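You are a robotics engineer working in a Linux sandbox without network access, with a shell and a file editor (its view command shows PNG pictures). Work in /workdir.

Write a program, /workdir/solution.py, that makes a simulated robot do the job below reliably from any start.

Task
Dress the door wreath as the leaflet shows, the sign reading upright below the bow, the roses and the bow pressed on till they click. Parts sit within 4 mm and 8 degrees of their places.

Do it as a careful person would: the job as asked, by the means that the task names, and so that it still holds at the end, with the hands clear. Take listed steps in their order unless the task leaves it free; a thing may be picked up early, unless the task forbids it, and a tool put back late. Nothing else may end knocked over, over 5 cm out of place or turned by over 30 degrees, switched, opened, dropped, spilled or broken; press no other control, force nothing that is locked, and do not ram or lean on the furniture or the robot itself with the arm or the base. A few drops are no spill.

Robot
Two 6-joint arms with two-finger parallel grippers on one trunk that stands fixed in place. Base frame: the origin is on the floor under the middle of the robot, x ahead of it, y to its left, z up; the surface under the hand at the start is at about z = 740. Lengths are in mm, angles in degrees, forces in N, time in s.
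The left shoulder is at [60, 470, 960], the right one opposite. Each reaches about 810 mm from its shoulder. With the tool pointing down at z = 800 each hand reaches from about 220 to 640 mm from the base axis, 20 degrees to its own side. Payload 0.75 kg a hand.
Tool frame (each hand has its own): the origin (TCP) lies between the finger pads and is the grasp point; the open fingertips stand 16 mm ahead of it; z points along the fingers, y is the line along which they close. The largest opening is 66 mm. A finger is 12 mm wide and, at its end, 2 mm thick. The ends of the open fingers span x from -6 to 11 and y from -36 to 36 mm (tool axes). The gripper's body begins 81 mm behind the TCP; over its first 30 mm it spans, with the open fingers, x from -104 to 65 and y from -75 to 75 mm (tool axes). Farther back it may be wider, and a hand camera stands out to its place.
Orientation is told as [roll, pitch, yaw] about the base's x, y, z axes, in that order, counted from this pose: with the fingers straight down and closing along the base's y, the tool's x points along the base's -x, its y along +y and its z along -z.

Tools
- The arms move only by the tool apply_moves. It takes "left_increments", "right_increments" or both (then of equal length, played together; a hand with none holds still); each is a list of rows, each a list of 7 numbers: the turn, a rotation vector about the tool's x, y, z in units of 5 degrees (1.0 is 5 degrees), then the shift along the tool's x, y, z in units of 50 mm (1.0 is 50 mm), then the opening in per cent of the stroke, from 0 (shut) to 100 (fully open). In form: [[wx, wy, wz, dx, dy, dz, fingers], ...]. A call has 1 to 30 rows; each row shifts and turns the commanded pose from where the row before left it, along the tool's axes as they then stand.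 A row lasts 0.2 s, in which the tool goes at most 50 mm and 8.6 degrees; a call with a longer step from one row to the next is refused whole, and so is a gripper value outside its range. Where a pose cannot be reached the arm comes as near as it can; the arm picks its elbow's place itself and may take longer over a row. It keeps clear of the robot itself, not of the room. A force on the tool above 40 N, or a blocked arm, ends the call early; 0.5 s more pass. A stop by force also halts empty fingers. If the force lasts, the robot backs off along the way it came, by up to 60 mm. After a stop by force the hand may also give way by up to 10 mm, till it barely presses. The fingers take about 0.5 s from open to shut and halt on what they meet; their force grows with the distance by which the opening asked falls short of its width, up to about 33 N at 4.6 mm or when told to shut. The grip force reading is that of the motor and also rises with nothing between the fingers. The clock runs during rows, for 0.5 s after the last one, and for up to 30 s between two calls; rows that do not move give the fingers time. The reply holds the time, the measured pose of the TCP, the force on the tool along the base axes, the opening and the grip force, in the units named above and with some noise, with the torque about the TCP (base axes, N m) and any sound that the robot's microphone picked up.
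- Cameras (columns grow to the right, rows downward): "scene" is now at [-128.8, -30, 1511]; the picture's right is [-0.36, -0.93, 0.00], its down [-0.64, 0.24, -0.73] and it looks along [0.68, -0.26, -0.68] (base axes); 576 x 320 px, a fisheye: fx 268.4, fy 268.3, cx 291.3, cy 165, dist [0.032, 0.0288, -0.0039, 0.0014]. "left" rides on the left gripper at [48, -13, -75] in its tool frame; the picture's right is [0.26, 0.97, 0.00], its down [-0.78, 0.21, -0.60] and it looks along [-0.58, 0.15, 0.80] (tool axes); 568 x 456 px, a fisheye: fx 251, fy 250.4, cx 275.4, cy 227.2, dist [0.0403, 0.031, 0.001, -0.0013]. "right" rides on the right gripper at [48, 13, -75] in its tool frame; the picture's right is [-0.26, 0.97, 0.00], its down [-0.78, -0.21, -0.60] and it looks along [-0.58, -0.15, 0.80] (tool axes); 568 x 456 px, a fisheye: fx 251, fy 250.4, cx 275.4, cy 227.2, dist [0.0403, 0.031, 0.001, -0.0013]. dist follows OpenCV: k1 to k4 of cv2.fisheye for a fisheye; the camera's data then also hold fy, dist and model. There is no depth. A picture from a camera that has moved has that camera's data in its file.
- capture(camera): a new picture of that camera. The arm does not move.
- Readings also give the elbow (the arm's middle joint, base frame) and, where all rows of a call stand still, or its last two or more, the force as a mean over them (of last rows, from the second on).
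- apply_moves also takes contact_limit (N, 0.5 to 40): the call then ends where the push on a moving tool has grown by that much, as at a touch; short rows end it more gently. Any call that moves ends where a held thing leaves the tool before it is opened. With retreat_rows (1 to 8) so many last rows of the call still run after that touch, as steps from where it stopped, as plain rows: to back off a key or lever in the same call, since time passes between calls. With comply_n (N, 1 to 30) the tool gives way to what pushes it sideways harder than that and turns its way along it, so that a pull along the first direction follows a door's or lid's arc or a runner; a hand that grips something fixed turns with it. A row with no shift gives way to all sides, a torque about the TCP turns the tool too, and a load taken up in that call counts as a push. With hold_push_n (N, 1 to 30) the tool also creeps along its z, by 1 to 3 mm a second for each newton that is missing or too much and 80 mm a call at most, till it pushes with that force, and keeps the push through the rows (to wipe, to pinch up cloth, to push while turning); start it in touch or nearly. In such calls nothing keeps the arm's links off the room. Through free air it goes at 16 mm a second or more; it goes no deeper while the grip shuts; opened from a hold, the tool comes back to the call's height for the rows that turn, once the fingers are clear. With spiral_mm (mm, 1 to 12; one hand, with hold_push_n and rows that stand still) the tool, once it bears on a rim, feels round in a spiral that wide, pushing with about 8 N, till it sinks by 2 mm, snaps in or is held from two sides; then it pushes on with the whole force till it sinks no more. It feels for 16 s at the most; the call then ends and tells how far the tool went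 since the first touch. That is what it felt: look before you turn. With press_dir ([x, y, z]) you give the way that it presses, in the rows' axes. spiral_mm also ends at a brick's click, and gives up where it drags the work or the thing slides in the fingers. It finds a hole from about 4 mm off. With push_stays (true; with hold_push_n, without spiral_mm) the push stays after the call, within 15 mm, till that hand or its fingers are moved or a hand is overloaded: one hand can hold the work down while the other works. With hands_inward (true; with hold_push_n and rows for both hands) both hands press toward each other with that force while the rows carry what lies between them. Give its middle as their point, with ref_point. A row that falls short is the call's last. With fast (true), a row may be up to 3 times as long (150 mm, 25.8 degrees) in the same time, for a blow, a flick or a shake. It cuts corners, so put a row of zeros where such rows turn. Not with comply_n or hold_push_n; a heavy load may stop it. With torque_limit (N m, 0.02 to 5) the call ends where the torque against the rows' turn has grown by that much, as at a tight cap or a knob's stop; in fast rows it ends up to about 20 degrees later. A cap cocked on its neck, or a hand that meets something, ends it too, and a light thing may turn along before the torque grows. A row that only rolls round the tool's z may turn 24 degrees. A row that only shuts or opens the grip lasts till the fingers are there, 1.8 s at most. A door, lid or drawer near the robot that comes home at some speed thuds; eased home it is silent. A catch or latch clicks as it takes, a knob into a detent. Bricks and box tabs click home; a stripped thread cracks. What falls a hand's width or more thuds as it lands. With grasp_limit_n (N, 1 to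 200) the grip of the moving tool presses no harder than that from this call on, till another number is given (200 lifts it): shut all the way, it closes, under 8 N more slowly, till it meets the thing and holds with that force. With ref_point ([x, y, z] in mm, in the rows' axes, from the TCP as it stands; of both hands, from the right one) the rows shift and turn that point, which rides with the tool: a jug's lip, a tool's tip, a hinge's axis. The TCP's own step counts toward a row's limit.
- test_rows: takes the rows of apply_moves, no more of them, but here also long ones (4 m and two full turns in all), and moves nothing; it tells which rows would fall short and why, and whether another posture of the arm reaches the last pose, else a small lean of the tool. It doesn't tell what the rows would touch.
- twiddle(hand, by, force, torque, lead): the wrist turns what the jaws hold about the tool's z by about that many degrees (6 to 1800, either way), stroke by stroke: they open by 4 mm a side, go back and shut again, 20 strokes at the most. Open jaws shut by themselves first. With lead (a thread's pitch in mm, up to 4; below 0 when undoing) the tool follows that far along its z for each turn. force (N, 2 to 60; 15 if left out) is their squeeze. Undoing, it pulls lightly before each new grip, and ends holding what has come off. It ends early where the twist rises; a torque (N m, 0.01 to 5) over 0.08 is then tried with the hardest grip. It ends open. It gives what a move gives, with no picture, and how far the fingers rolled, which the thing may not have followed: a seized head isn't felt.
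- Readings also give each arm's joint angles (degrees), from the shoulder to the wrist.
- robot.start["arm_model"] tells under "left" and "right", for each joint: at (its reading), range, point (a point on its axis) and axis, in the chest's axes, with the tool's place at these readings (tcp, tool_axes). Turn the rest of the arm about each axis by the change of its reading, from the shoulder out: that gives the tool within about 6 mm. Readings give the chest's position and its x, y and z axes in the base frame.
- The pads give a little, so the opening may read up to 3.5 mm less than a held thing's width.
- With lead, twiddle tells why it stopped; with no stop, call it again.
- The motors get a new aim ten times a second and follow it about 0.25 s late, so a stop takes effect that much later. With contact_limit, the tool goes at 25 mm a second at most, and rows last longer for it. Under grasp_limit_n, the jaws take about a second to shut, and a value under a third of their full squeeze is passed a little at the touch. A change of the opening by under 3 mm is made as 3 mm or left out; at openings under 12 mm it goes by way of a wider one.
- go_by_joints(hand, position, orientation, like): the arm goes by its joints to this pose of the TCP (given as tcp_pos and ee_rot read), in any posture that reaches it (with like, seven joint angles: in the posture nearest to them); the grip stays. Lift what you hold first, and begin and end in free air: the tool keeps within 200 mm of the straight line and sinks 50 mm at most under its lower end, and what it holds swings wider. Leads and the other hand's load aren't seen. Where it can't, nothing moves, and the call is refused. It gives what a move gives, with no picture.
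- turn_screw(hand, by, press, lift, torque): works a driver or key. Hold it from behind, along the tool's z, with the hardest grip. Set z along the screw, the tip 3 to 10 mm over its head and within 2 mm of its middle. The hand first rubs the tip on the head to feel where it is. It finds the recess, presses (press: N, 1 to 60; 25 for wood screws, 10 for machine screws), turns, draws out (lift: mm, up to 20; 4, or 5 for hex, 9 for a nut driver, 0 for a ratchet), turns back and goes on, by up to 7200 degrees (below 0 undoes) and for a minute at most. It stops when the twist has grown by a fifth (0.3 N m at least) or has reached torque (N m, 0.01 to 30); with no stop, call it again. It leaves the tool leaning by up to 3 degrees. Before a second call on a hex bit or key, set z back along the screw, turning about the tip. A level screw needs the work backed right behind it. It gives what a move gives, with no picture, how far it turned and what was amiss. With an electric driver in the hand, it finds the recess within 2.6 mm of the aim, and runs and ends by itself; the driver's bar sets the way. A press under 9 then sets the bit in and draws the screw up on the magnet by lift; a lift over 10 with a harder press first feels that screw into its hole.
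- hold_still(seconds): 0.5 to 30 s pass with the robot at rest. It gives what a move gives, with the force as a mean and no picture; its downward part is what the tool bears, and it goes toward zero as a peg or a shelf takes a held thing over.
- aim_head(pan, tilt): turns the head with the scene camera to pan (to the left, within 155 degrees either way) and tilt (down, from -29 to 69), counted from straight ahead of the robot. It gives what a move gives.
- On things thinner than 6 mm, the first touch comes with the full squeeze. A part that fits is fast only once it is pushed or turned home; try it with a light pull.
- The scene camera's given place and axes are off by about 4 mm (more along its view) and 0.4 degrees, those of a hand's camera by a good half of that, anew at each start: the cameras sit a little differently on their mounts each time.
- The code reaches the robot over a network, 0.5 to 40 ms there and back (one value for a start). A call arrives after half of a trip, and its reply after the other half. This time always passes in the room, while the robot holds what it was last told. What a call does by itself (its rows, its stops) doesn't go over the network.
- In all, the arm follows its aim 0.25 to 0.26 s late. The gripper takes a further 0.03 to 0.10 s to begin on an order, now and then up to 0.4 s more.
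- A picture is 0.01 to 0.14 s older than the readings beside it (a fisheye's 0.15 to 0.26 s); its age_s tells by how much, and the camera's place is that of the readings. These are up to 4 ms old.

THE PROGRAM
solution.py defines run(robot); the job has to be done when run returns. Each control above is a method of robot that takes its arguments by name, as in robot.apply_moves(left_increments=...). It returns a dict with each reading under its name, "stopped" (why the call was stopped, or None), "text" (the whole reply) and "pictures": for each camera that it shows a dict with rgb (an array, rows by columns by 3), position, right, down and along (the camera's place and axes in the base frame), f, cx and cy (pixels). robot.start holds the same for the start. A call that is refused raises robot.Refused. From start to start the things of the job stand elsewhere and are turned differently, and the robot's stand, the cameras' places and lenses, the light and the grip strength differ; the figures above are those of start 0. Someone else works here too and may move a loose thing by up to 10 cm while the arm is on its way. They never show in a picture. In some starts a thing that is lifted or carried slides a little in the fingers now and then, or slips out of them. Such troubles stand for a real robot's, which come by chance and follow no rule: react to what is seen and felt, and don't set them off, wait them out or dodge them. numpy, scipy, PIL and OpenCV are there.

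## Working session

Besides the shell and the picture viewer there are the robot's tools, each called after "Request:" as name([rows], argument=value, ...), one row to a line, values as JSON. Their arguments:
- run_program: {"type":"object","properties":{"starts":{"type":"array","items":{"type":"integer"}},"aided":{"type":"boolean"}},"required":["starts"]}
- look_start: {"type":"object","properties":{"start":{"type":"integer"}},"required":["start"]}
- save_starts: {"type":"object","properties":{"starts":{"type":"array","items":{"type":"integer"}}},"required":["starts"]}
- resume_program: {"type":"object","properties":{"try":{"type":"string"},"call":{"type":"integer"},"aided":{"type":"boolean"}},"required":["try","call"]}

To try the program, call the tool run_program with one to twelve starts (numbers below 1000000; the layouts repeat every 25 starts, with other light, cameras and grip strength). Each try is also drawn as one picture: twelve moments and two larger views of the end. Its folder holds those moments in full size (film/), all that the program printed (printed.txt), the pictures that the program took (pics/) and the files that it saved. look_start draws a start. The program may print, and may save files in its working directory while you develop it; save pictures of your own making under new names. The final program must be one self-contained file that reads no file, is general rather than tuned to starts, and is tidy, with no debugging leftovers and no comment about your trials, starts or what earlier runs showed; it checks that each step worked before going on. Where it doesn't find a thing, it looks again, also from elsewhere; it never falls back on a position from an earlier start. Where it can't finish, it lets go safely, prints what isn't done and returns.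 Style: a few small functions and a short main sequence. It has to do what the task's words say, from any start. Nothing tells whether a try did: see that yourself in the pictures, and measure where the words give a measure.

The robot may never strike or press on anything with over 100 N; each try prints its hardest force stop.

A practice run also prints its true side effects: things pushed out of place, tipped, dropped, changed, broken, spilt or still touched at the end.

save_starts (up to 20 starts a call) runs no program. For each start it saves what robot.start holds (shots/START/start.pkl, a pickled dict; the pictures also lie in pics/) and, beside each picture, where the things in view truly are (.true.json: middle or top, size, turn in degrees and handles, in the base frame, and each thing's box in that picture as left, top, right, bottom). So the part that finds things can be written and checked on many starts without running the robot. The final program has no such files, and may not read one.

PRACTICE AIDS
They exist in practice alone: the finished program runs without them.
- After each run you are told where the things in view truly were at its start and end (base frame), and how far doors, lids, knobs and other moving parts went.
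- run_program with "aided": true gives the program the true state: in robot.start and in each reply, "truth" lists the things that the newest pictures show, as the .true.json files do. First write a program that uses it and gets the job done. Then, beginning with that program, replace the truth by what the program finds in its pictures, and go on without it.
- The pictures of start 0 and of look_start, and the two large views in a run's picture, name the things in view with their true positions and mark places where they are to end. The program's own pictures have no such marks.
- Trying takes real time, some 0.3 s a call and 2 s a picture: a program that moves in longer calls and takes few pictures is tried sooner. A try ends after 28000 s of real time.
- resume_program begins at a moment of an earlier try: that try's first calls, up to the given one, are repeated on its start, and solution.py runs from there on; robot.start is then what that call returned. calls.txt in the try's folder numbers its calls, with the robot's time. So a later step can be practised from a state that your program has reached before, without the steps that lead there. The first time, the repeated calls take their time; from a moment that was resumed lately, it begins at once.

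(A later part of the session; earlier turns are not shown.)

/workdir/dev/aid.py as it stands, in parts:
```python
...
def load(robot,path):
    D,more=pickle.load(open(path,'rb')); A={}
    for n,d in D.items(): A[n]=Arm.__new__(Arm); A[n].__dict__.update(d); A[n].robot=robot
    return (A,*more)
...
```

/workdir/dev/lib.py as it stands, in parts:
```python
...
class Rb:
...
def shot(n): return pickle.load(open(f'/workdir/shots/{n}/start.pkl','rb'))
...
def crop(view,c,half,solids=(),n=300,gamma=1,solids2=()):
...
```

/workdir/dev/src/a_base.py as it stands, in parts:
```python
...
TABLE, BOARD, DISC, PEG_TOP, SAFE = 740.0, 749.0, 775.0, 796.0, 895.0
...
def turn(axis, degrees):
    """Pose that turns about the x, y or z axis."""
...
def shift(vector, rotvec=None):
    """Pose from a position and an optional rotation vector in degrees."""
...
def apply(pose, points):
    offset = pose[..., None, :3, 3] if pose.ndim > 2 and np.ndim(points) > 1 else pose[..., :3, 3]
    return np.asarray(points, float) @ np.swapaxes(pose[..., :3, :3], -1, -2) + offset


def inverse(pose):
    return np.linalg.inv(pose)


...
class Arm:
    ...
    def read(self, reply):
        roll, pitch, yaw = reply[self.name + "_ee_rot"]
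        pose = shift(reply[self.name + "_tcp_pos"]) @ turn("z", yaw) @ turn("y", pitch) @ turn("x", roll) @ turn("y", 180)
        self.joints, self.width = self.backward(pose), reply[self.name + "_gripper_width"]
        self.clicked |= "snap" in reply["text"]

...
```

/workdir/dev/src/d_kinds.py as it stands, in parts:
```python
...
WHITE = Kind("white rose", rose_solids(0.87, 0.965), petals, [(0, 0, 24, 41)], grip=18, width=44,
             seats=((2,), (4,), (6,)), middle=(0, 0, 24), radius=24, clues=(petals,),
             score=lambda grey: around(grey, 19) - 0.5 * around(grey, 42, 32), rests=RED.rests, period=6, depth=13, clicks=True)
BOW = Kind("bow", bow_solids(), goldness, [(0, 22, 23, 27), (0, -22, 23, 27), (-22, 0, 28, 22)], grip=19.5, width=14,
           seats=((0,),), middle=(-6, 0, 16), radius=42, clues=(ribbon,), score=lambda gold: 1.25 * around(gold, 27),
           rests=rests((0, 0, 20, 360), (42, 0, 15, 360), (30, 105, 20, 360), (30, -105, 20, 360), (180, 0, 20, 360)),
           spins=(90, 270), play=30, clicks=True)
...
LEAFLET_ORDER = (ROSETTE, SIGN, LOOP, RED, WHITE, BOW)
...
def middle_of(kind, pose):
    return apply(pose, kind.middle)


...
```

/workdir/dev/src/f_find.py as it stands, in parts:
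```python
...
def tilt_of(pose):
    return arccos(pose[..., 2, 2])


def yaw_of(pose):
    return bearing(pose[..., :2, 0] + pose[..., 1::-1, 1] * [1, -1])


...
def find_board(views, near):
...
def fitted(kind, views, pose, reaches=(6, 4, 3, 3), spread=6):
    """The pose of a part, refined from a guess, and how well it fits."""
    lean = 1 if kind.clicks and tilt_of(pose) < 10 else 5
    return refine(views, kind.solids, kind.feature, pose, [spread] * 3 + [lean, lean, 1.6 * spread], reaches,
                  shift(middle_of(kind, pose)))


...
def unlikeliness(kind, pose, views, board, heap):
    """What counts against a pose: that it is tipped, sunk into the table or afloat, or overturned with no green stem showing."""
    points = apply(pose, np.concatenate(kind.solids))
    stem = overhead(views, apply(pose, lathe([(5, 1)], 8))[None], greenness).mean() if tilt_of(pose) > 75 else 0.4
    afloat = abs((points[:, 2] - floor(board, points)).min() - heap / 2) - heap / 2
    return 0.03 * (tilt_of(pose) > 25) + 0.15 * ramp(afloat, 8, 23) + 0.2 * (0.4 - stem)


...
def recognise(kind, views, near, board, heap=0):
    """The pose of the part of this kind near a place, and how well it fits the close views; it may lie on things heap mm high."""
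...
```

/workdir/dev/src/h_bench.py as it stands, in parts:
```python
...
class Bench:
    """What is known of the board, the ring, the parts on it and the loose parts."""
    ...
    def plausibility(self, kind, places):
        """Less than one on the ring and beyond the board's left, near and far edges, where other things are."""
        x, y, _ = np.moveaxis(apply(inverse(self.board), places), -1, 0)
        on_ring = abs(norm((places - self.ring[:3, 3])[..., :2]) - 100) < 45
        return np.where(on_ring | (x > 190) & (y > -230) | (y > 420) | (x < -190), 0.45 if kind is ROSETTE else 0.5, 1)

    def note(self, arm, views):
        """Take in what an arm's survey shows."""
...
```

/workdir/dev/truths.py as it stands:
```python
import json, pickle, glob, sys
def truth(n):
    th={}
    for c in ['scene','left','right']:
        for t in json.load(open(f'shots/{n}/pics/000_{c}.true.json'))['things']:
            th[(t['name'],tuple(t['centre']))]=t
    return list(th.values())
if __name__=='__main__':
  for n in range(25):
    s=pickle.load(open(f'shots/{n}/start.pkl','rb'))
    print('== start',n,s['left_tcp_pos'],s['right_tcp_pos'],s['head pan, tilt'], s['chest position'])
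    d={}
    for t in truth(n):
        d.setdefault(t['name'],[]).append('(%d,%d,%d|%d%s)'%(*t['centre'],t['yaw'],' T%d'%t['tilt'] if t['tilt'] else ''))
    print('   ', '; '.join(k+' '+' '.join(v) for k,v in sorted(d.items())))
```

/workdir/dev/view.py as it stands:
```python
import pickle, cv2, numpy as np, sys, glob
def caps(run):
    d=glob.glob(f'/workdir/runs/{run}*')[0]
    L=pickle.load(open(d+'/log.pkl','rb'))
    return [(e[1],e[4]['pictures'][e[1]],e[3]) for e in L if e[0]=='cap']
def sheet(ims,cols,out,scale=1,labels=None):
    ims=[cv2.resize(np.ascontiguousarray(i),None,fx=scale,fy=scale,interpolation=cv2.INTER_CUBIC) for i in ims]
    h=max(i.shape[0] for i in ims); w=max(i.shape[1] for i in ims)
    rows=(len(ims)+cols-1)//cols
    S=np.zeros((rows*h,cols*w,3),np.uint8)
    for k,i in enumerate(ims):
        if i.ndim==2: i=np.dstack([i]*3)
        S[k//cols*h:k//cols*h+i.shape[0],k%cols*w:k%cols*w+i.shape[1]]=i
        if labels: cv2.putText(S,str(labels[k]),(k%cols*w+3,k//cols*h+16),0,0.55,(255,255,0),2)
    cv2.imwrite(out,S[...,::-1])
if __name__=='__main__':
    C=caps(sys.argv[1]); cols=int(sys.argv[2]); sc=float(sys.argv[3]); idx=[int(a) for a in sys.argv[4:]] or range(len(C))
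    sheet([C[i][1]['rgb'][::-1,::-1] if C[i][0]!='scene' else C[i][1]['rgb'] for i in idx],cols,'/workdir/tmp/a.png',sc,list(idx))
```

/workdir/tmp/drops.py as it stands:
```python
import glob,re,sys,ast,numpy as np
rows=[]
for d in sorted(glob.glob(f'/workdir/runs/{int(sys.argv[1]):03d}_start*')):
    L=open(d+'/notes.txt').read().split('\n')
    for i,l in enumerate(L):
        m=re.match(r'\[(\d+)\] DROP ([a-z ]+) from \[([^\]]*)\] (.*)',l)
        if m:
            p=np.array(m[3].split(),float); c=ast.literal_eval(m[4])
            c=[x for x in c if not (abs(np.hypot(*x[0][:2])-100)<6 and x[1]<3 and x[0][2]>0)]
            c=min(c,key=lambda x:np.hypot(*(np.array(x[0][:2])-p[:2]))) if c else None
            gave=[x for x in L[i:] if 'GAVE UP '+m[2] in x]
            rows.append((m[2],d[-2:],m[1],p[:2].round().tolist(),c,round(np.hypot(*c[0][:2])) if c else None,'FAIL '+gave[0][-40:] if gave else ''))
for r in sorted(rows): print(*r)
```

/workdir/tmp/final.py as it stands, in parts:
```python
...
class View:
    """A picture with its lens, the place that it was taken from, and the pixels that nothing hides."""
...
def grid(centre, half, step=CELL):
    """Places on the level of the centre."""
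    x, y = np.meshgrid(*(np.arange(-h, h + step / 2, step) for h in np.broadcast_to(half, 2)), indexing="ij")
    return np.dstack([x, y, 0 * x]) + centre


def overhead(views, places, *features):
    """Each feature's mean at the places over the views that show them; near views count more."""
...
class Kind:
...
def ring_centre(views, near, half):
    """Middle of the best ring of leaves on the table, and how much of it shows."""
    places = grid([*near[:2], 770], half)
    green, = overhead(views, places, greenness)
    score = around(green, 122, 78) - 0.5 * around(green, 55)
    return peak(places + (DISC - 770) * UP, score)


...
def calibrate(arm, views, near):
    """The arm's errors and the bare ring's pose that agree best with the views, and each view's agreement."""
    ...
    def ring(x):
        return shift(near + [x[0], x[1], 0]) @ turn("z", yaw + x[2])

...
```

View /workdir/tmp/a.png

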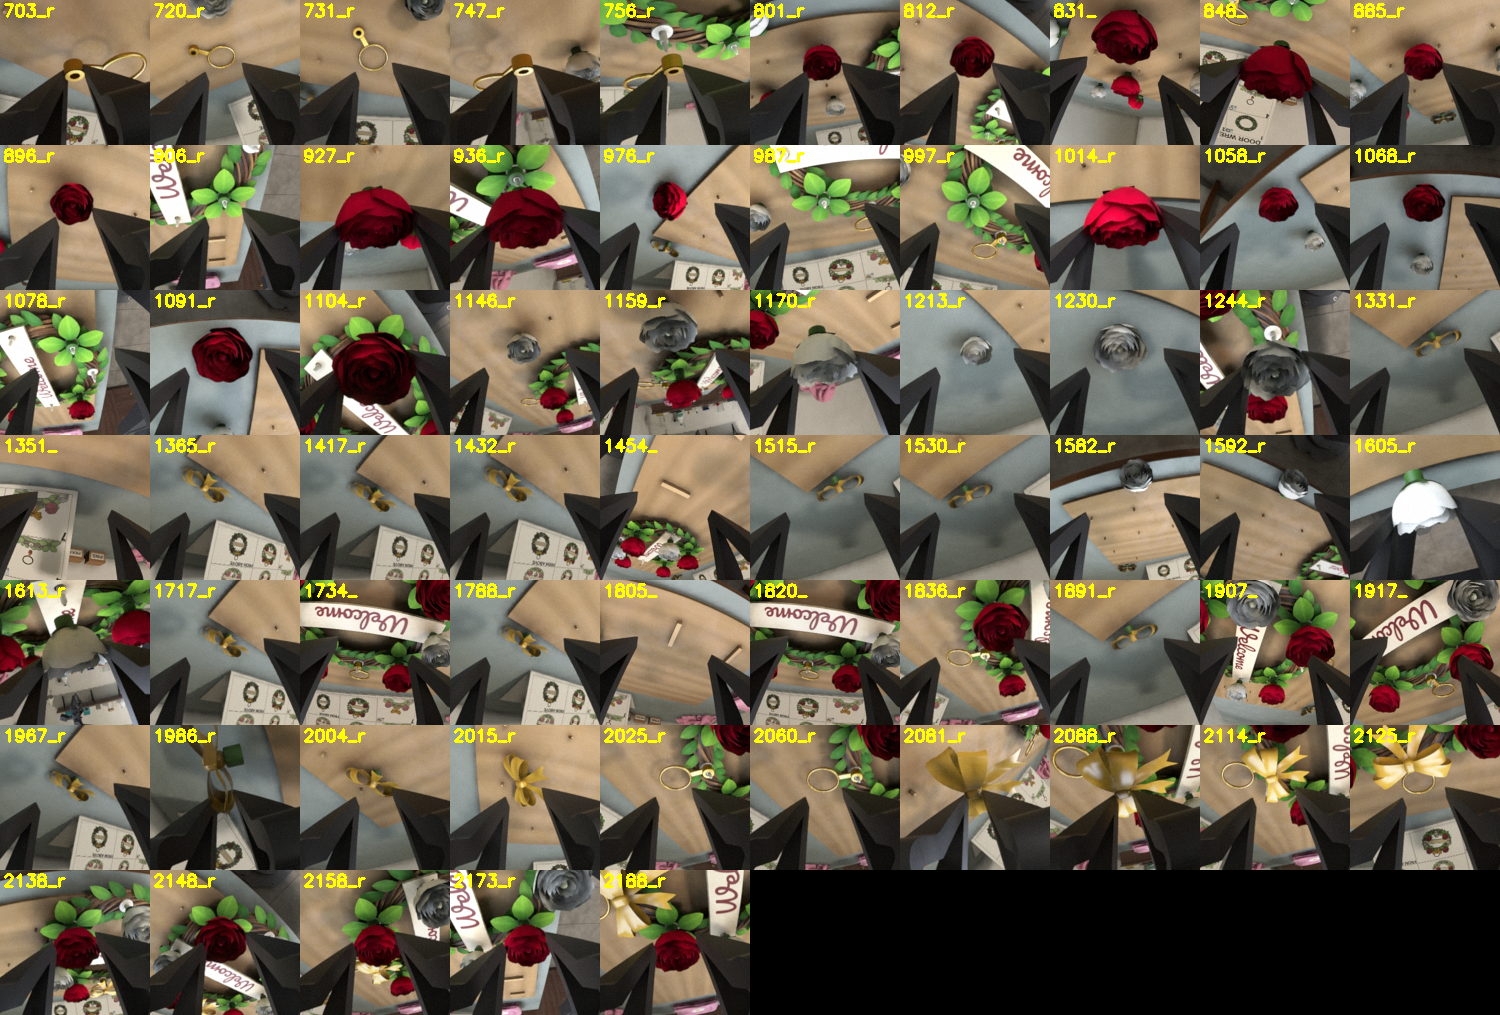

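```bash
cd /workdir && cat dev/drops.py; cat dev/res.py; cat dev/e21.py; python3 tmp/drops.py 56 | cut -c1-170 | head -120
```

```text
# ---- practice: let parts go on the way
KEEP["limit"]=2700
_approach=approach; DROP={'done':set(),'rng':None}
def approach(bench, arm, local):
    k=arm.load
    if DROP['rng'] is None: DROP['rng']=np.random.default_rng(int(abs(bench.arms[0].errors[0])*1e6)); DROP['at']={q:DROP['rng'].integers(1,len(q.seats)+1) for q in LEAFLET_ORDER}
    if k in DROPKINDS and k not in DROP['done'] and bench.missing(k)==DROP['at'][k] and norm((arm.tool()-bench.ring@local)[:2,3])>60:
        DROP['done'].add(k); rng=DROP['rng']
        qs=np.linspace(arm.solve(arm.raised(arm.tool())),arm.solve(arm.raised(bench.ring@local)),21)
        over=[q for q in qs if norm((arm.tool(q)-bench.ring)[:2,3])<150]
        pool=over if rng.random()<.75 and over else qs[3:]
        arm.travel(arm.raised(arm.tool(pool[rng.integers(len(pool))]),SAFE-10))
        arm.fingers(min(arm.width+12,66)); arm.fingers(0)
        bench.robot.hold_still(seconds=1); bench.robot.capture(camera='scene')
        c=[t for t in STATE['truth'] if KN.get(t['name']) is k]; p=arm.tool()[:3,3]
        say('DROP',k.name,'from',apply(inverse(bench.ring),p),[(apply(inverse(bench.ring),np.array(t['centre'],float)).round().tolist(),t['tilt']) for t in c])
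        raise Trouble(f"dropped the {k.name}")
    return _approach(bench,arm,local)
def dress(bench, amiss):
    turn_ring(bench); draw_ring(bench, (330, 0))
    for kind in (*LEAFLET_ORDER, LOOP, ROSETTE):
        for pegs in kind.seats:
            if amiss[kind,pegs] in (None,"not put on"):
                amiss[kind, pegs] = mount(bench, kind, pegs)
                if amiss[kind,pegs]: say('GAVE UP',kind.name,pegs,amiss[kind,pegs])
DROPKINDS=(LOOP,RED,WHITE)



def resumed(robot, run, board, ring, placed):
    """A bench for a resumed try."""
    reply = robot.hold_still(seconds=0.5)
    pics = {n: robot.capture(camera=n)["pictures"][n] for n in ("right", "left")}
    robot.start = {**reply, "pictures": pics}
    bench = Bench(robot)
    TRACE("bench", bench=bench)
    for arm in bench.arms:
        arm.errors, arm.base, arm.mount = pickle.load(open(f'/workdir/runs/{run}/cal.pkl', 'rb'))[arm.name]
        arm.opening = min(100, arm.width / 0.66)
        arm.sent = arm.forward(arm.joints + DROOP)
    bench.board = shift([*board[:2], BOARD]) @ turn("z", board[2])
    bench.ring = shift([*ring[:2], DISC]) @ turn("z", ring[2])
    bench.placed = placed
    return bench


def truly(name, near=None):
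    return [(t['centre'], t['yaw'], t['tilt']) for t in STATE['truth'] if name in t['name']]
ALL = [(k, p) for k in LEAFLET_ORDER for p in k.seats]

def main(robot):
    bench=resumed(robot,'054_start90',(497,86,0),(490.6,86,0),[])
    bench.released[BOW]=[shift([760,-235,745])]
    for attempt in range(2):
        try:
            pose=within_grasp(bench,bench.inspect(BOW,shift([760,-235,745])))
            print('pose',pose[:3,3],tilt_of(pose)); break
        except Trouble as trouble:
            TRACE("TROUBLE",trouble); let_go(bench)
hanging loop 15 708 [127.0, -45.0] ([156.0, -64.0, -22.0], 1) 169 FAIL something is in the way of the left hand
hanging loop 23 760 [125.0, 62.0] ([154.0, 67.0, -21.0], 1) 168 
hanging loop 26 824 [131.0, -74.0] ([151.0, -90.0, -19.0], 1) 176 
hanging loop 27 760 [128.0, -64.0] ([168.0, -72.0, -20.0], 1) 183 
hanging loop 31 659 [106.0, -14.0] ([141.0, -18.0, -8.0], 23) 142 
hanging loop 36 626 [126.0, -62.0] ([160.0, -65.0, -21.0], 1) 173 
hanging loop 38 637 [121.0, -37.0] ([159.0, -40.0, -20.0], 1) 164 FAIL omething is in the way of the right hand
hanging loop 47 697 [120.0, -62.0] ([155.0, -62.0, -23.0], 1) 167 FAIL omething is in the way of the right hand
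hanging loop 49 635 [105.0, -13.0] ([140.0, -13.0, -6.0], 23) 141 
hanging loop 90 759 [108.0, -17.0] ([144.0, -23.0, -11.0], 21) 146 
red rose 15 1319 [-16.0, -107.0] ([-71.0, -164.0, 2.0], 164) 179 
red rose 23 992 [-69.0, 72.0] ([61.0, -259.0, -3.0], 0) 266 
red rose 26 1118 [74.0, 68.0] ([63.0, 53.0, 36.0], 0) 82 
red rose 27 1160 [80.0, -228.0] ([133.0, -103.0, -6.0], 180) 168 
red rose 31 969 [46.0, -143.0] ([-33.0, -177.0, -4.0], 180) 180 
red rose 36 806 [48.0, -72.0] ([35.0, -73.0, 22.0], 53) 81 
red rose 38 1218 [85.0, -222.0] ([98.0, -211.0, -7.0], 51) 233 
red rose 47 1582 [-43.0, -96.0] ([-67.0, -191.0, -4.0], 180) 202 
red rose 49 764 [51.0, 4.0] ([49.0, 7.0, -4.0], 0) 49 
red rose 90 896 [-1.0, -53.0] ([-53.0, -4.0, 3.0], 149) 53 FAIL something is in the way of the left hand
white rose 15 1503 [43.0, -78.0] ([26.0, -85.0, 23.0], 60) 89 
white rose 23 1397 [-23.0, -66.0] ([-0.0, -49.0, 32.0], 107) 49 
white rose 26 1656 [-85.0, -119.0] ([-163.0, -195.0, -15.0], 160) 254 FAIL rose (6,) the white rose is out of reach
white rose 27 1413 [125.0, -190.0] ([114.0, -194.0, -8.0], 29) 225 
white rose 31 1464 [9.0, -116.0] ([1.0, -194.0, -7.0], 180) 194 
white rose 36 1275 [24.0, 50.0] ([31.0, 52.0, 23.0], 59) 61 
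white rose 38 1582 [6.0, -99.0] None None 
white rose 47 1825 [40.0, 35.0] ([49.0, -12.0, -6.0], 180) 50 FAIL the white rose is no longer where it was
white rose 49 1166 [-43.0, -44.0] ([-41.0, 21.0, -6.0], 180) 46 FAIL ose (6,) no loose white rose is in sight
white rose 90 2654 [139.0, -259.0] ([133.0, -267.0, -8.0], 0) 298 
```

Request:
save_starts(starts=[322])

```text
shots/322: start.pkl, pics/000_scene.true.json, pics/000_right.true.json, pics/000_left.true.json
```

```bash
cd /workdir && cat dev/lib.py; python3 - <<'E'
import glob,json,os
d='/workdir/runs/057_start322'
P=sorted(glob.glob(d+'/pics/*.png'),key=lambda p:int(os.path.basename(p).split('_')[0]))
out=[]
for p in P:
    n=int(os.path.basename(p).split('_')[0])
    if n<150 or 1255<n<1600 or 1620<n<1990:
        j=json.load(open(p[:-4]+'.json')); out.append(f"{n}{os.path.basename(p).split('_')[1][0]}:{j['position'][0]:.0f},{j['position'][1]:.0f},{j['position'][2]:.0f}")
print(' '.join(out))
E
```

```text
import sys, glob, pickle, time
sys.path.insert(0,'/workdir/dev')
for f in sorted(glob.glob('/workdir/dev/src/[a-w]_*.py')): exec(compile(open(f).read(),f,'exec'))
TRACE=lambda *a,**k:None
from view import sheet
from truths import truth as truth0
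np.set_printoptions(precision=2,suppress=True,linewidth=220)
class Rb:
    def __init__(s,start): s.start=start
def shot(n): return pickle.load(open(f'/workdir/shots/{n}/start.pkl','rb'))
def rgb(v): return (np.clip(v.colour,0,1)*255).astype(np.uint8)
def crop(view,c,half,solids=(),n=300,gamma=1,solids2=()):
    eye=view.pose[:3,3]; d=np.asarray(c,float)-eye; D=norm(d); d/=D
    r=np.cross(d,[0,0,1.]); r/=norm(r); u=np.cross(r,d); a=np.linspace(-half,half,n)
    uv=view.project(c+a[None,:,None]*r-a[:,None,None]*u).astype(np.float32)
    im=cv2.remap(rgb(view),uv,None,cv2.INTER_CUBIC)
    if gamma!=1: im=(255*(im/255.)**gamma).astype(np.uint8)
    for S,col in((solids,(0,255,255)),(solids2,(255,0,255))):
      if len(S):
        P,N,_=outline(view.project,S,3.0); ok=sample(view.clear,view.project(P))[0]>.9; Q=P-eye; Q=Q*(D/(Q@d))[:,None]
        for x,y,o in zip(Q@r,Q@u,ok): cv2.circle(im,(int(round((x+half)/(2*half)*(n-1))),int(round((half-y)/(2*half)*(n-1)))),1 if o else 0,col,-1)
    return im
def mkview(im,pose,focus,centre,dist,hand=None):
    v=View(dict(rgb=im,f=focus[0],fy=focus[1],cx=centre[0],cy=centre[1],dist=list(dist),position=pose[:3,3],right=pose[:3,0],down=pose[:3,1],along=pose[:3,2]))
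    if hand is not None: v.name,v.tool=hand[:2]; v.hide(v.tool,finger_solids(hand[2]),6)
    return v
def data(n,tag='020'):
    o=pickle.load(open(f'/workdir/runs/{tag}_start{n}/views.pkl','rb'))
    return dict(scene=mkview(*o['scene'][0]),truth=o['scene'][1],survey=[mkview(*p) for p,_ in o['survey']],close=[(t,[mkview(*p) for p,_ in V],[x for _,x in V]) for t,V in o['close']])
def runlog(tag): return pickle.load(open(glob.glob(f'/workdir/runs/{tag}')[0]+'/log.pkl','rb'))
def u8(x): return (np.clip(x,0,1)*255).astype(np.uint8)
KN={'red rose head':RED,'white rose head':WHITE,'leaf rosette':ROSETTE,'gold bow':BOW,'hanging loop':LOOP,'welcome sign':SIGN}
def tpose(t):
    k=KN[t['name']]; off={BOW:[12,0,0],LOOP:[-31.5,0,0],ROSETTE:[0,4.2,0]}.get(k,[0,0,0]); z=t['foot_top_z'][0]
    if k is LOOP and z in(748,739): z+=1
    return shift([*t['centre'][:2],z])@turn('z',t['yaw']+90)@shift(off)
def data2(n,tag='021'):
    o=pickle.load(open(f'/workdir/runs/{tag}_start{n}/views.pkl','rb'))
    T={}
    for a,V in o['survey'].items():
        for p,tr in V:
            for t in tr: T[t['name'],tuple(t['centre'])]=t
    return dict(scene=mkview(*o['scene'][0]),truth=list(T.values()),survey={a:[mkview(*p) for p,_ in V] for a,V in o['survey'].items()},close=[(t,V) for t,V in o['close']],cal=o['cal'],start=o['start'])
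def tboard(n):
    b=[t for t in truth0(n%25) if 'board' in t['name']][0]; return shift(b['centre'])@turn('z',b['yaw']+90)
import json, os
class Replay:
    """Views of a finished run by call number (as in notes.txt)."""
    def __init__(s,run,start):
        s.d=glob.glob(f'/workdir/runs/{run:03d}_start{start}')[0]; s.L=pickle.load(open(s.d+'/log.pkl','rb'))
        F=sorted((f for f in glob.glob(s.d+'/pics/*.png') if '/000_' not in f),key=lambda f:int(os.path.basename(f).split('_')[0]))
        s.files=dict(zip(s.caps(1,99999),F))
        s.arms={a:Arm(Rb(shot(0)),a) for a in('left','right')}
        if os.path.exists(s.d+'/cal.pkl'):
            for a,(e,b,m) in pickle.load(open(s.d+'/cal.pkl','rb')).items(): s.arms[a].errors,s.arms[a].base,s.arms[a].mount=e,b,m
        else:
            for h in pickle.load(open(s.d+'/hand.pkl','rb')): s.arms[h['hand'][0][0][5][0]].errors=h['errors']
            for a,arm in s.arms.items():
                n=[n for n in s.caps(1,200) if s.L[n-1][1]['camera']==a][0]; arm.read(s.L[n-2][2]); arm.mount=inverse(arm.forward(arm.joints))@camera_pose(s.pic(n,a))
    def pic(s,n,a):
        f=s.files[n][:-4]; p=json.load(open(f+'.json')); p['rgb']=cv2.imread(f+'.png')[...,::-1]; return p
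    def caps(s,a,b): return [n for n in range(a,min(b,len(s.L))+1) if s.L[n-1][0]=='capture']
    def view(s,n):
        a=s.L[n-1][1]['camera']
        if a=='scene': return View(s.pic(n,a))
        s.arms[a].read(s.L[n-2][2]); return View(s.pic(n,a),s.arms[a])
    def truth(s,n): return s.L[n-1][2].get('truth',[])
    def last(s,n,count=3): return [s.view(c) for c in s.caps(max(1,n-80),n)[-count:]]
0s:-133,-30,1504 0l:222,94,1157 0r:277,-126,1096 6s:-127,-0,1504 10r:370,-56,1030 14r:379,10,942 19r:308,52,898 25r:388,-92,893 31r:496,-146,893 37r:440,-78,945 42r:416,-52,957 45r:361,-28,1020 50r:390,-54,912 56s:-127,-0,1504 59l:364,118,1030 64l:432,143,946 69l:484,215,890 75l:352,112,898 81l:309,6,896 87l:378,50,944 92l:409,60,954 97l:429,94,957 103l:381,116,912 110s:-127,-0,1504 113r:288,-411,1049 116r:488,-391,1020 120r:505,-242,1029 123r:308,-243,1049 127r:326,-72,1032 130r:481,-91,1017 135l:290,454,1050 138l:492,440,1025 142l:499,293,1032 145l:303,302,1049 148l:321,133,1036 1259r:294,-408,1044 1262r:496,-393,1022 1265r:511,-241,1028 1268r:313,-243,1046 1271r:329,-70,1032 1275r:486,-90,1018 1279l:590,283,992 1283l:555,121,902 1287l:495,191,1079 1291r:266,-391,1042 1294r:466,-369,1021 1297r:484,-221,1026 1300r:288,-222,1048 1303r:306,-47,1032 1306r:459,-72,1015 1310l:263,476,1047 1313l:468,462,1023 1316l:476,317,1031 1319l:277,327,1048 1322l:296,161,1036 1325l:446,169,1019 1331r:578,-264,916 1336r:590,-420,918 1341r:598,-336,943 1347l:608,295,948 1351l:556,156,911 1355l:549,210,985 1360r:579,-235,916 1365r:600,-388,918 1369r:574,-303,997 1372r:298,-440,1047 1376r:500,-426,1023 1379r:516,-274,1027 1382r:315,-279,1046 1385r:335,-107,1032 1388r:485,-125,1016 1392l:305,425,1046 1395l:507,411,1026 1398l:516,258,1030 1401l:316,266,1047 1404l:337,93,1035 1407l:488,115,1021 1412r:580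,-266,917 1417r:591,-422,918 1422r:599,-339,943 1427r:581,-237,917 1432r:601,-390,918 1436r:572,-305,1017 1442l:608,290,947 1446l:556,152,911 1450l:546,207,991 1454l:329,355,916 1459l:261,219,919 1464l:308,275,937 1475r:300,-441,1044 1478r:503,-422,1023 1481r:516,-274,1024 1484r:316,-279,1049 1487r:333,-109,1031 1490r:486,-126,1016 1494l:303,426,1049 1497l:507,408,1026 1500l:518,260,1029 1504l:318,264,1048 1507l:337,96,1036 1510l:487,112,1018 1515r:579,-267,916 1520r:590,-423,918 1525r:597,-337,941 1530r:581,-237,919 1535r:601,-390,920 1539r:573,-305,1016 1542r:315,-379,1047 1545r:518,-359,1024 1548r:535,-211,1027 1551r:334,-211,1045 1554r:350,-33,1034 1557r:487,-74,1011 1561l:316,484,1046 1564l:520,468,1026 1567l:523,323,1029 1570l:325,329,1049 1573l:340,161,1035 1576l:492,175,1021 1582r:187,-241,913 1587r:272,-369,913 1592r:243,-292,935 1599r:323,-238,880 1630r:367,-64,960 1645r:281,-31,950 1648r:410,-169,951 1652r:355,-84,981 1655r:292,-408,1046 1658r:496,-393,1022 1661r:514,-240,1027 1664r:312,-243,1044 1667r:329,-70,1032 1670r:485,-90,1016 1673r:264,-389,1043 1676r:469,-373,1021 1679r:484,-222,1027 1682r:286,-223,1046 1685r:309,-46,1031 1688r:456,-70,1017 1692l:266,476,1047 1695l:469,461,1025 1698l:473,318,1029 1701l:278,326,1049 1704l:296,159,1036 1707l:443,174,1017 1712r:579,-258,915 1717r:592,-422,917 1722r:596,-331,953 1729l:445,134,918 1734l:339,7,920 1739l:401,53,937 1744r:297,-440,1043 1747r:504,-424,1022 1750r:513,-274,1027 1753r:317,-277,1047 1756r:334,-109,1030 1759r:487,-123,1018 1763l:304,426,1047 1766l:506,409,1026 1769l:517,259,1031 1772l:320,266,1049 1775l:333,96,1034 1778l:488,112,1019 1783r:579,-258,913 1788r:594,-422,917 1793r:596,-332,953 1800l:325,360,915 1805l:255,215,918 1810l:303,273,938 1815l:446,130,919 1820l:338,7,920 1825l:401,54,938 1831r:407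,-38,917 1836r:496,-175,918 1841r:468,-89,925 1852r:298,-442,1045 1855r:500,-425,1022 1858r:515,-273,1026 1861r:316,-280,1048 1864r:334,-107,1032 1867r:482,-126,1015 1871l:304,426,1044 1874l:506,407,1027 1877l:519,260,1029 1880l:318,266,1047 1883l:334,95,1035 1886l:486,114,1019 1891r:578,-258,916 1896r:593,-422,918 1901r:595,-331,953 1907l:444,133,917 1912l:338,10,914 1917l:400,55,932 1923r:316,-378,1045 1926r:518,-363,1022 1929r:532,-208,1026 1932r:337,-212,1047 1935r:351,-32,1034 1938r:488,-74,1000 1942l:317,481,1048 1945l:519,469,1025 1948l:523,320,1030 1951l:326,330,1048 1954l:340,163,1036 1957l:493,176,1019 1962r:578,-255,911 1967r:593,-418,918 1972r:592,-329,961 1978r:610,-320,853 1986r:635,-327,852
```

```bash
cd /workdir && cat > tmp/tidy.py <<'E'
exec(open('/workdir/dev/lib.py').read())
class Tidy:
    def __init__(s,run,start,near):
        s.d=f'/workdir/runs/{run:03d}_start{start}'
        s.F={int(os.path.basename(f).split('_')[0]):f for f in glob.glob(s.d+'/pics/*.png') if '/000_' not in f}
        s.bench=Bench(Rb(shot(start))); s.arms={a.name:a for a in s.bench.arms}
        N=sorted(s.F); sc=[n for n in N if 'scene' in s.F[n]]; rings={}
        centre=ring_centre([View(s.pic(sc[0]))],(490,0),(250,350))[0]
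        for arm,a,b in zip(s.bench.arms,sc[-3:],sc[-2:]):
            arm.errors,rings[arm.name],_=calibrate(arm,s.views(a+1,b-1),centre)
        k=np.rint((yaw_of(rings['left'])-yaw_of(rings['right']))/45)
        s.bench.ring=rings['right']; s.arms['left'].base=rings['right']@turn('z',45*k)@inverse(rings['left'])
        s.first=[n for n in N if n>sc[-1]][:12]
        s.bench.board=find_board([s.view(n) for n in s.first],s.bench.ring[:3,3])
    def pic(s,n):
        p=json.load(open(s.F[n][:-4]+'.json')); p['rgb']=cv2.imread(s.F[n])[...,::-1]; return p
    def view(s,n,width=66):
        arm=s.arms[s.F[n].split('_')[-1][:-4]]; arm.width=width; return View(s.pic(n),arm)
    def views(s,a,b): return [s.view(n) for n in sorted(s.F) if a<=n<=b]
E
cat > tmp/g1.py <<'E'
exec(open('/workdir/tmp/tidy.py').read())
T=Tidy(57,322,None); b=T.bench; print(b.board[:3,3],yaw_of(b.board),b.ring[:3,3])
b.ring=shift([416,-31,DISC]); ALL=[(k,p) for k in LEAFLET_ORDER for p in k.seats]
b.placed=ALL[:12]
ims=[]
for a,c in ((1259,1275),(1291,1306),(1372,1388),(1475,1490),(1542,1557)):
    V=T.views(a,c); b.sightings=[]; b.note(T.arms['right'],V)
    print(a,b.ring[:2,3],[(k.name,middle_of(k,p)[:2].round().tolist(),round(float(s),2)) for k,p,s in b.sightings])
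    pl=grid([296,-231,WHITE.middle[2]+BOARD-2],30); sc=WHITE.score(*overhead(V,grid([296,-231,771],90),*WHITE.clues)); print('  raw',sc[20:41,20:41].max(), apply(inverse(b.board),[296,-231,750]))
    ims+=[crop(v,[296,-231,760],90,n=200) for v in V]
sheet(ims,6,'/workdir/tmp/a.png',1)
for a,c in ((1331,1341),(1712,1722),(1783,1793),(1891,1901),(1962,1972)):
    V=T.views(a,c); p,s=recognise(BOW,V,np.array([684,-319,760.]),b.board); print(a,p[:3,3],tilt_of(p),yaw_of(p),s,fitted(BOW,V,p)[1],unlikeliness(BOW,p,V,b.board,0),b.plausibility(BOW,p[:3,3]))
E
time python3 tmp/g1.py
```

```text
[494.46  34.16 749.  ] 0.26806878353931135 [488.6   33.85 775.  ]
1259 [423.5   33.29] [('bow', [689.0, -301.0], 0.42), ('bow', [386.0, 14.0], 0.3), ('bow', [530.0, 53.0], 0.3), ('white rose', [683.0, 125.0], 0.57), ('white rose', [308.0, -247.0], 0.42), ('white rose', [797.0, -244.0], 0.42)]
  raw 0.7060495708496435 [-199.7  -264.22    0.99]
1291 [423.67  33.36] [('bow', [683.0, -328.0], 0.39), ('bow', [527.0, 53.0], 0.3), ('bow', [761.0, 119.0], 0.29), ('white rose', [677.0, -331.0], 0.57), ('white rose', [683.0, 125.0], 0.42), ('white rose', [680.0, -295.0], 0.42)]
  raw 0.7267405470258818 [-199.7  -264.22    0.99]
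1372 [424.08  33.38] [('bow', [683.0, -328.0], 0.42), ('bow', [536.0, 50.0], 0.3), ('bow', [425.0, 86.0], 0.28), ('white rose', [683.0, 125.0], 0.57), ('white rose', [308.0, -250.0], 0.42), ('white rose', [740.0, -232.0], 0.42)]
  raw 0.667613648610943 [-199.7  -264.22    0.99]
1475 [424.07  33.68] [('bow', [683.0, -328.0], 0.42), ('bow', [536.0, 50.0], 0.3), ('bow', [425.0, 86.0], 0.28), ('white rose', [683.0, 125.0], 0.58), ('white rose', [677.0, -334.0], 0.42), ('white rose', [683.0, -298.0], 0.42)]
  raw 0.666109875379108 [-199.7  -264.22    0.99]
1542 [423.32  33.29] [('bow', [683.0, -325.0], 0.45), ('bow', [461.0, 56.0], 0.31), ('bow', [527.0, 53.0], 0.3), ('white rose', [683.0, 125.0], 0.57), ('white rose', [308.0, -250.0], 0.42), ('white rose', [752.0, -238.0], 0.39)]
  raw 0.695098768896597 [-199.7  -264.22    0.99]
1331 [ 684.38 -313.48  749.09] 50.95977476796337 -7.985459492460273 0.2909005844261521 0.3218339405062189 0.03 1.0
1712 [ 684.89 -312.86  748.  ] 45.564992528798484 -12.002011288589905 0.2921451370762532 0.3147818183983591 0.03 1.0
1783 [ 684.76 -313.08  748.39] 45.951021190327936 -11.444890904192468 0.296644021452374 0.31975158172159357 0.03 1.0
1891 [ 685.67 -312.59  747.64] 50.50623434582082 -8.373157175623623 0.29287680312792275 0.31797670658755484 0.03 1.0
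1962 [ 685.62 -312.48  746.8 ] 50.933343743953124 -8.291125952818968 0.309942316688365 0.3352404470733551 0.03 1.0
real	2m31.322s
user	2m31.589s
sys	0m0.435s
```

View /workdir/tmp/a.png

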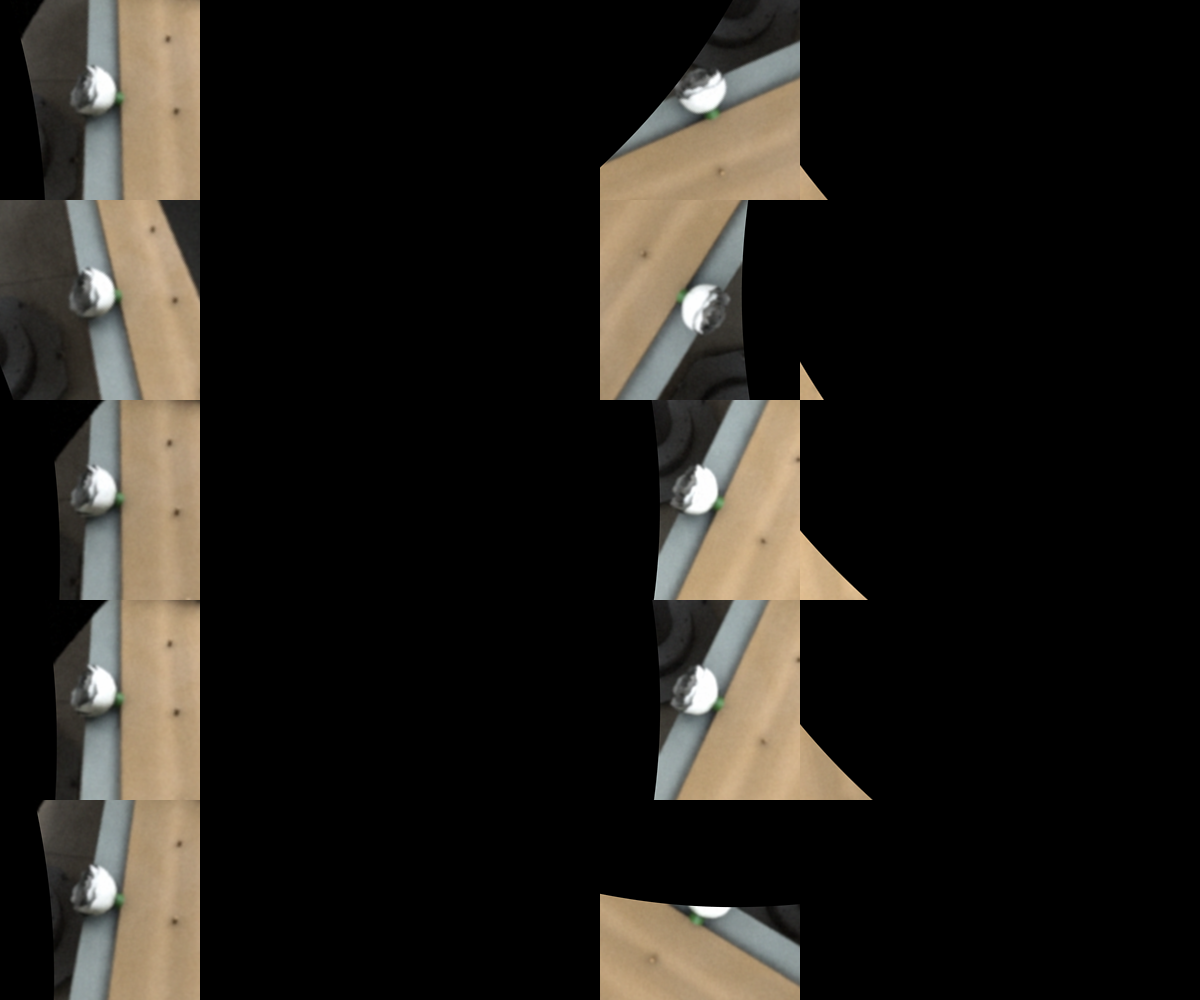

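```bash
cd /workdir; cat dev/n.sh; for s in 138 147 115; do echo == $s; grep -n "DROP hanging" runs/056_start$s/notes.txt | cut -c1-160; done; W=170 dev/n.sh 56 138 637 900 | head -70
```

```text
#!/bin/bash
# usage: n.sh run start from to [regex]
awk -v a=$3 -v b=$4 'match($0,/^\[[0-9]+\]/){n=substr($0,2,RLENGTH-2)+0} n>=a&&n<=b' /workdir/runs/$(printf %03d $1)_start$2/notes.txt | tr -s ' ' | sed 's/\[ /[/g; s/ \]/]/g; s/hanging loop/loop/; s/leaf rosette/rosette/; s/\. / /g; s/\.\]/]/g' | grep -E "${5:-.}" | cut -c1-${W:-170}
== 138
133:[637] DROP hanging loop from [121.3 -37.  120.6] [([159.0, -40.0, -20.0], 1)]
== 147
148:[697] DROP hanging loop from [120.4 -62.  106.5] [([155.0, -62.0, -23.0], 1)]
== 115
146:[708] DROP hanging loop from [127.  -45.1 111.1] [([156.0, -64.0, -22.0], 1)]
[637] DROP loop from [121.3 -37 120.6] [([159.0, -40.0, -20.0], 1)]
[637] TROUBLE dropped the loop
[656] inspect loop 0.44 [535.1 -51.8 748.4] 1 1 parterr [-5.4 2.8 0.4] T 1 yaw 0 #84
[656] plan loop 1 None inf
[656] plan loop 73 None inf
[656] plan loop 145 None inf
[656] plan daring loop 145 right 10.0
[662] last look loop 0.34 [0.8 3.5 -1] parterr [-4.6 6.3 -0.5] T 1 yaw -4 #85
[662] settle 0 [-2.5 -1.2 4.5]
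[665] settle 0 [6.5 1.5 13.7]
[666] settle 1 [7 1.5 12.5]
[666] ease 1 [7 1.5 12.5] [13.5 3 26.1]
[667] TROUBLE something is in the way of the right hand
[674] reach loop (0,) right [1.9289595801206791, 2.2281235965674067]
[693] ring 0.54 [411.2 -15.1 774.6] 0.7 [-1.1 0.2 -0.1] ringerr [-4.8 2.9] -0.3 #86
[693] note right [('red', 557, -514, 0.98), ('red', 419, -289, 0.98), ('red', 365, -205, 0.98), ('red', 347, -439, 0.93), ('han', 581, -52, 1.0), ('bow', 626, -331, 1.0),
[707] inspect loop 0.46 [535.5 -51.5 748.6] 3 0 parterr [-5 3.1 0.6] T 1 yaw -1 #89
[707] plan loop 1 None inf
[707] plan loop 73 None inf
[707] plan loop 145 None inf
[707] plan daring loop 145 right 10.1
[714] last look loop 0.4 [0.1 -0.5 -1.1] parterr [-4.9 2.6 -0.5] T 1 yaw 0 #90
[714] settle 0 [0.7 1.4 5.1]
[717] settle 0 [5.4 -1.2 9.2]
[718] settle 1 [6.2 -1.5 7.7]
[718] ease 1 [6.2 -1.5 7.7] [11.6 -2.7 16.9]
[719] TROUBLE something is in the way of the right hand
[726] reach loop (0,) right [1.995822460735214, 2.247532346314528]
[744] ring 0.56 [410.5 -15.2 774.6] 0.5 [-0.7 -0.1 0.1] ringerr [-4.5 2.8] -0.5 #91
[744] note right [('red', 419, -289, 0.98), ('red', 359, -205, 0.98), ('red', 554, -511, 0.97), ('red', 350, -442, 0.95), ('han', 584, -52, 0.98), ('bow', 626, -334, 0.92
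[758] inspect loop 0.45 [535.4 -51.8 748.4] 0 1 parterr [-5.1 2.8 0.4] T 1 yaw 0 #94
[758] plan loop 1 None inf
[758] plan loop 73 None inf
[758] plan loop 145 None inf
[758] plan daring loop 145 right 9.5
[765] last look loop 0.37 [0.1 -0.2 -0.1] parterr [-5.1 2.5 0.3] T 1 yaw 1 #95
[766] settle 0 [7.4 1.7 15.3]
[767] settle 1 [8 1.9 15]
[767] ease 1 [8 1.9 15] [15.4 3.5 30.3]
[768] TROUBLE something is in the way of the right hand
[775] reach loop (0,) right [1.8229629874365196, 2.1140648440071677]
[793] ring 0.57 [410.8 -15.4 775.4] 0.8 [0.3 -0.2 0.7] ringerr [-4.2 2.6] -0.2 #96
[793] note right [('red', 557, -514, 0.98), ('red', 362, -205, 0.98), ('red', 419, -289, 0.97), ('red', 347, -439, 0.93), ('han', 581, -49, 0.95), ('bow', 626, -334, 1.02
[807] inspect loop 0.45 [535.5 -51.7 748.6] 1 0 parterr [-5 2.8 0.6] T 1 yaw -1 #99
[807] plan loop 1 None inf
[807] plan loop 73 None inf
[807] plan loop 145 None inf
[807] plan daring loop 145 right 11.9
[814] last look loop 0.35 [0.1 -4.2 -0.4] parterr [-5 -1.4 0.2] T 1 yaw 5 #100
[816] settle 0 [8 0.3 13.7]
[817] settle 1 [9 0.4 13.1]
[817] ease 1 [9 0.4 13.1] [17 0.7 26.8]
[818] TROUBLE something is in the way of the right hand
[825] reach loop (0,) right [1.6745735729296807, 1.9617872485343475]
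[843] ring 0.54 [410.3 -14.9 774.4] 0.6 [-0.6 0.6 -1] ringerr [-4.7 3.1] -0.4 #101
[843] note right [('red', 554, -514, 0.98), ('red', 422, -289, 0.98), ('red', 362, -208, 0.97), ('red', 350, -439, 0.93), ('han', 581, -52, 1.05), ('bow', 632, -331, 0.96
[857] inspect loop 0.47 [535.3 -51.6 748.4] 2 0 parterr [-5.2 3 0.4] T 1 yaw -1 #104
[857] plan loop 1 None inf
[857] plan loop 73 None inf
[857] plan loop 145 None inf
[857] plan daring loop 145 right 11.8
[864] last look loop 0.35 [0.3 -0.1 0.1] parterr [-4.9 2.9 0.5] T 1 yaw 0 #105
[869] ease 4 [2.9 -0.6 3] [14 -2.9 15.8]
[872] grab loop 0.0 [3.7 2.4 9.5] [48.3 61.3 45.9 -25.8 55.8 55.7]
[872] TROUBLE the fingers did not close on the loop as they should
[879] reach loop (0,) right [1.9283319830737613, 2.2150636234661576]
[897] ring 0.56 [409.4 -15.3 775.1] 0.6 [-0.9 -0.4 0.7] ringerr [-4.6 2.7] -0.4 #106
[897] note right [('red', 365, -205, 0.98), ('red', 551, -511, 0.97), ('red', 347, -439, 0.96), ('red', 419, -289, 0.95), ('han', 581, -52, 0.95), ('bow', 623, -334, 0.95
```

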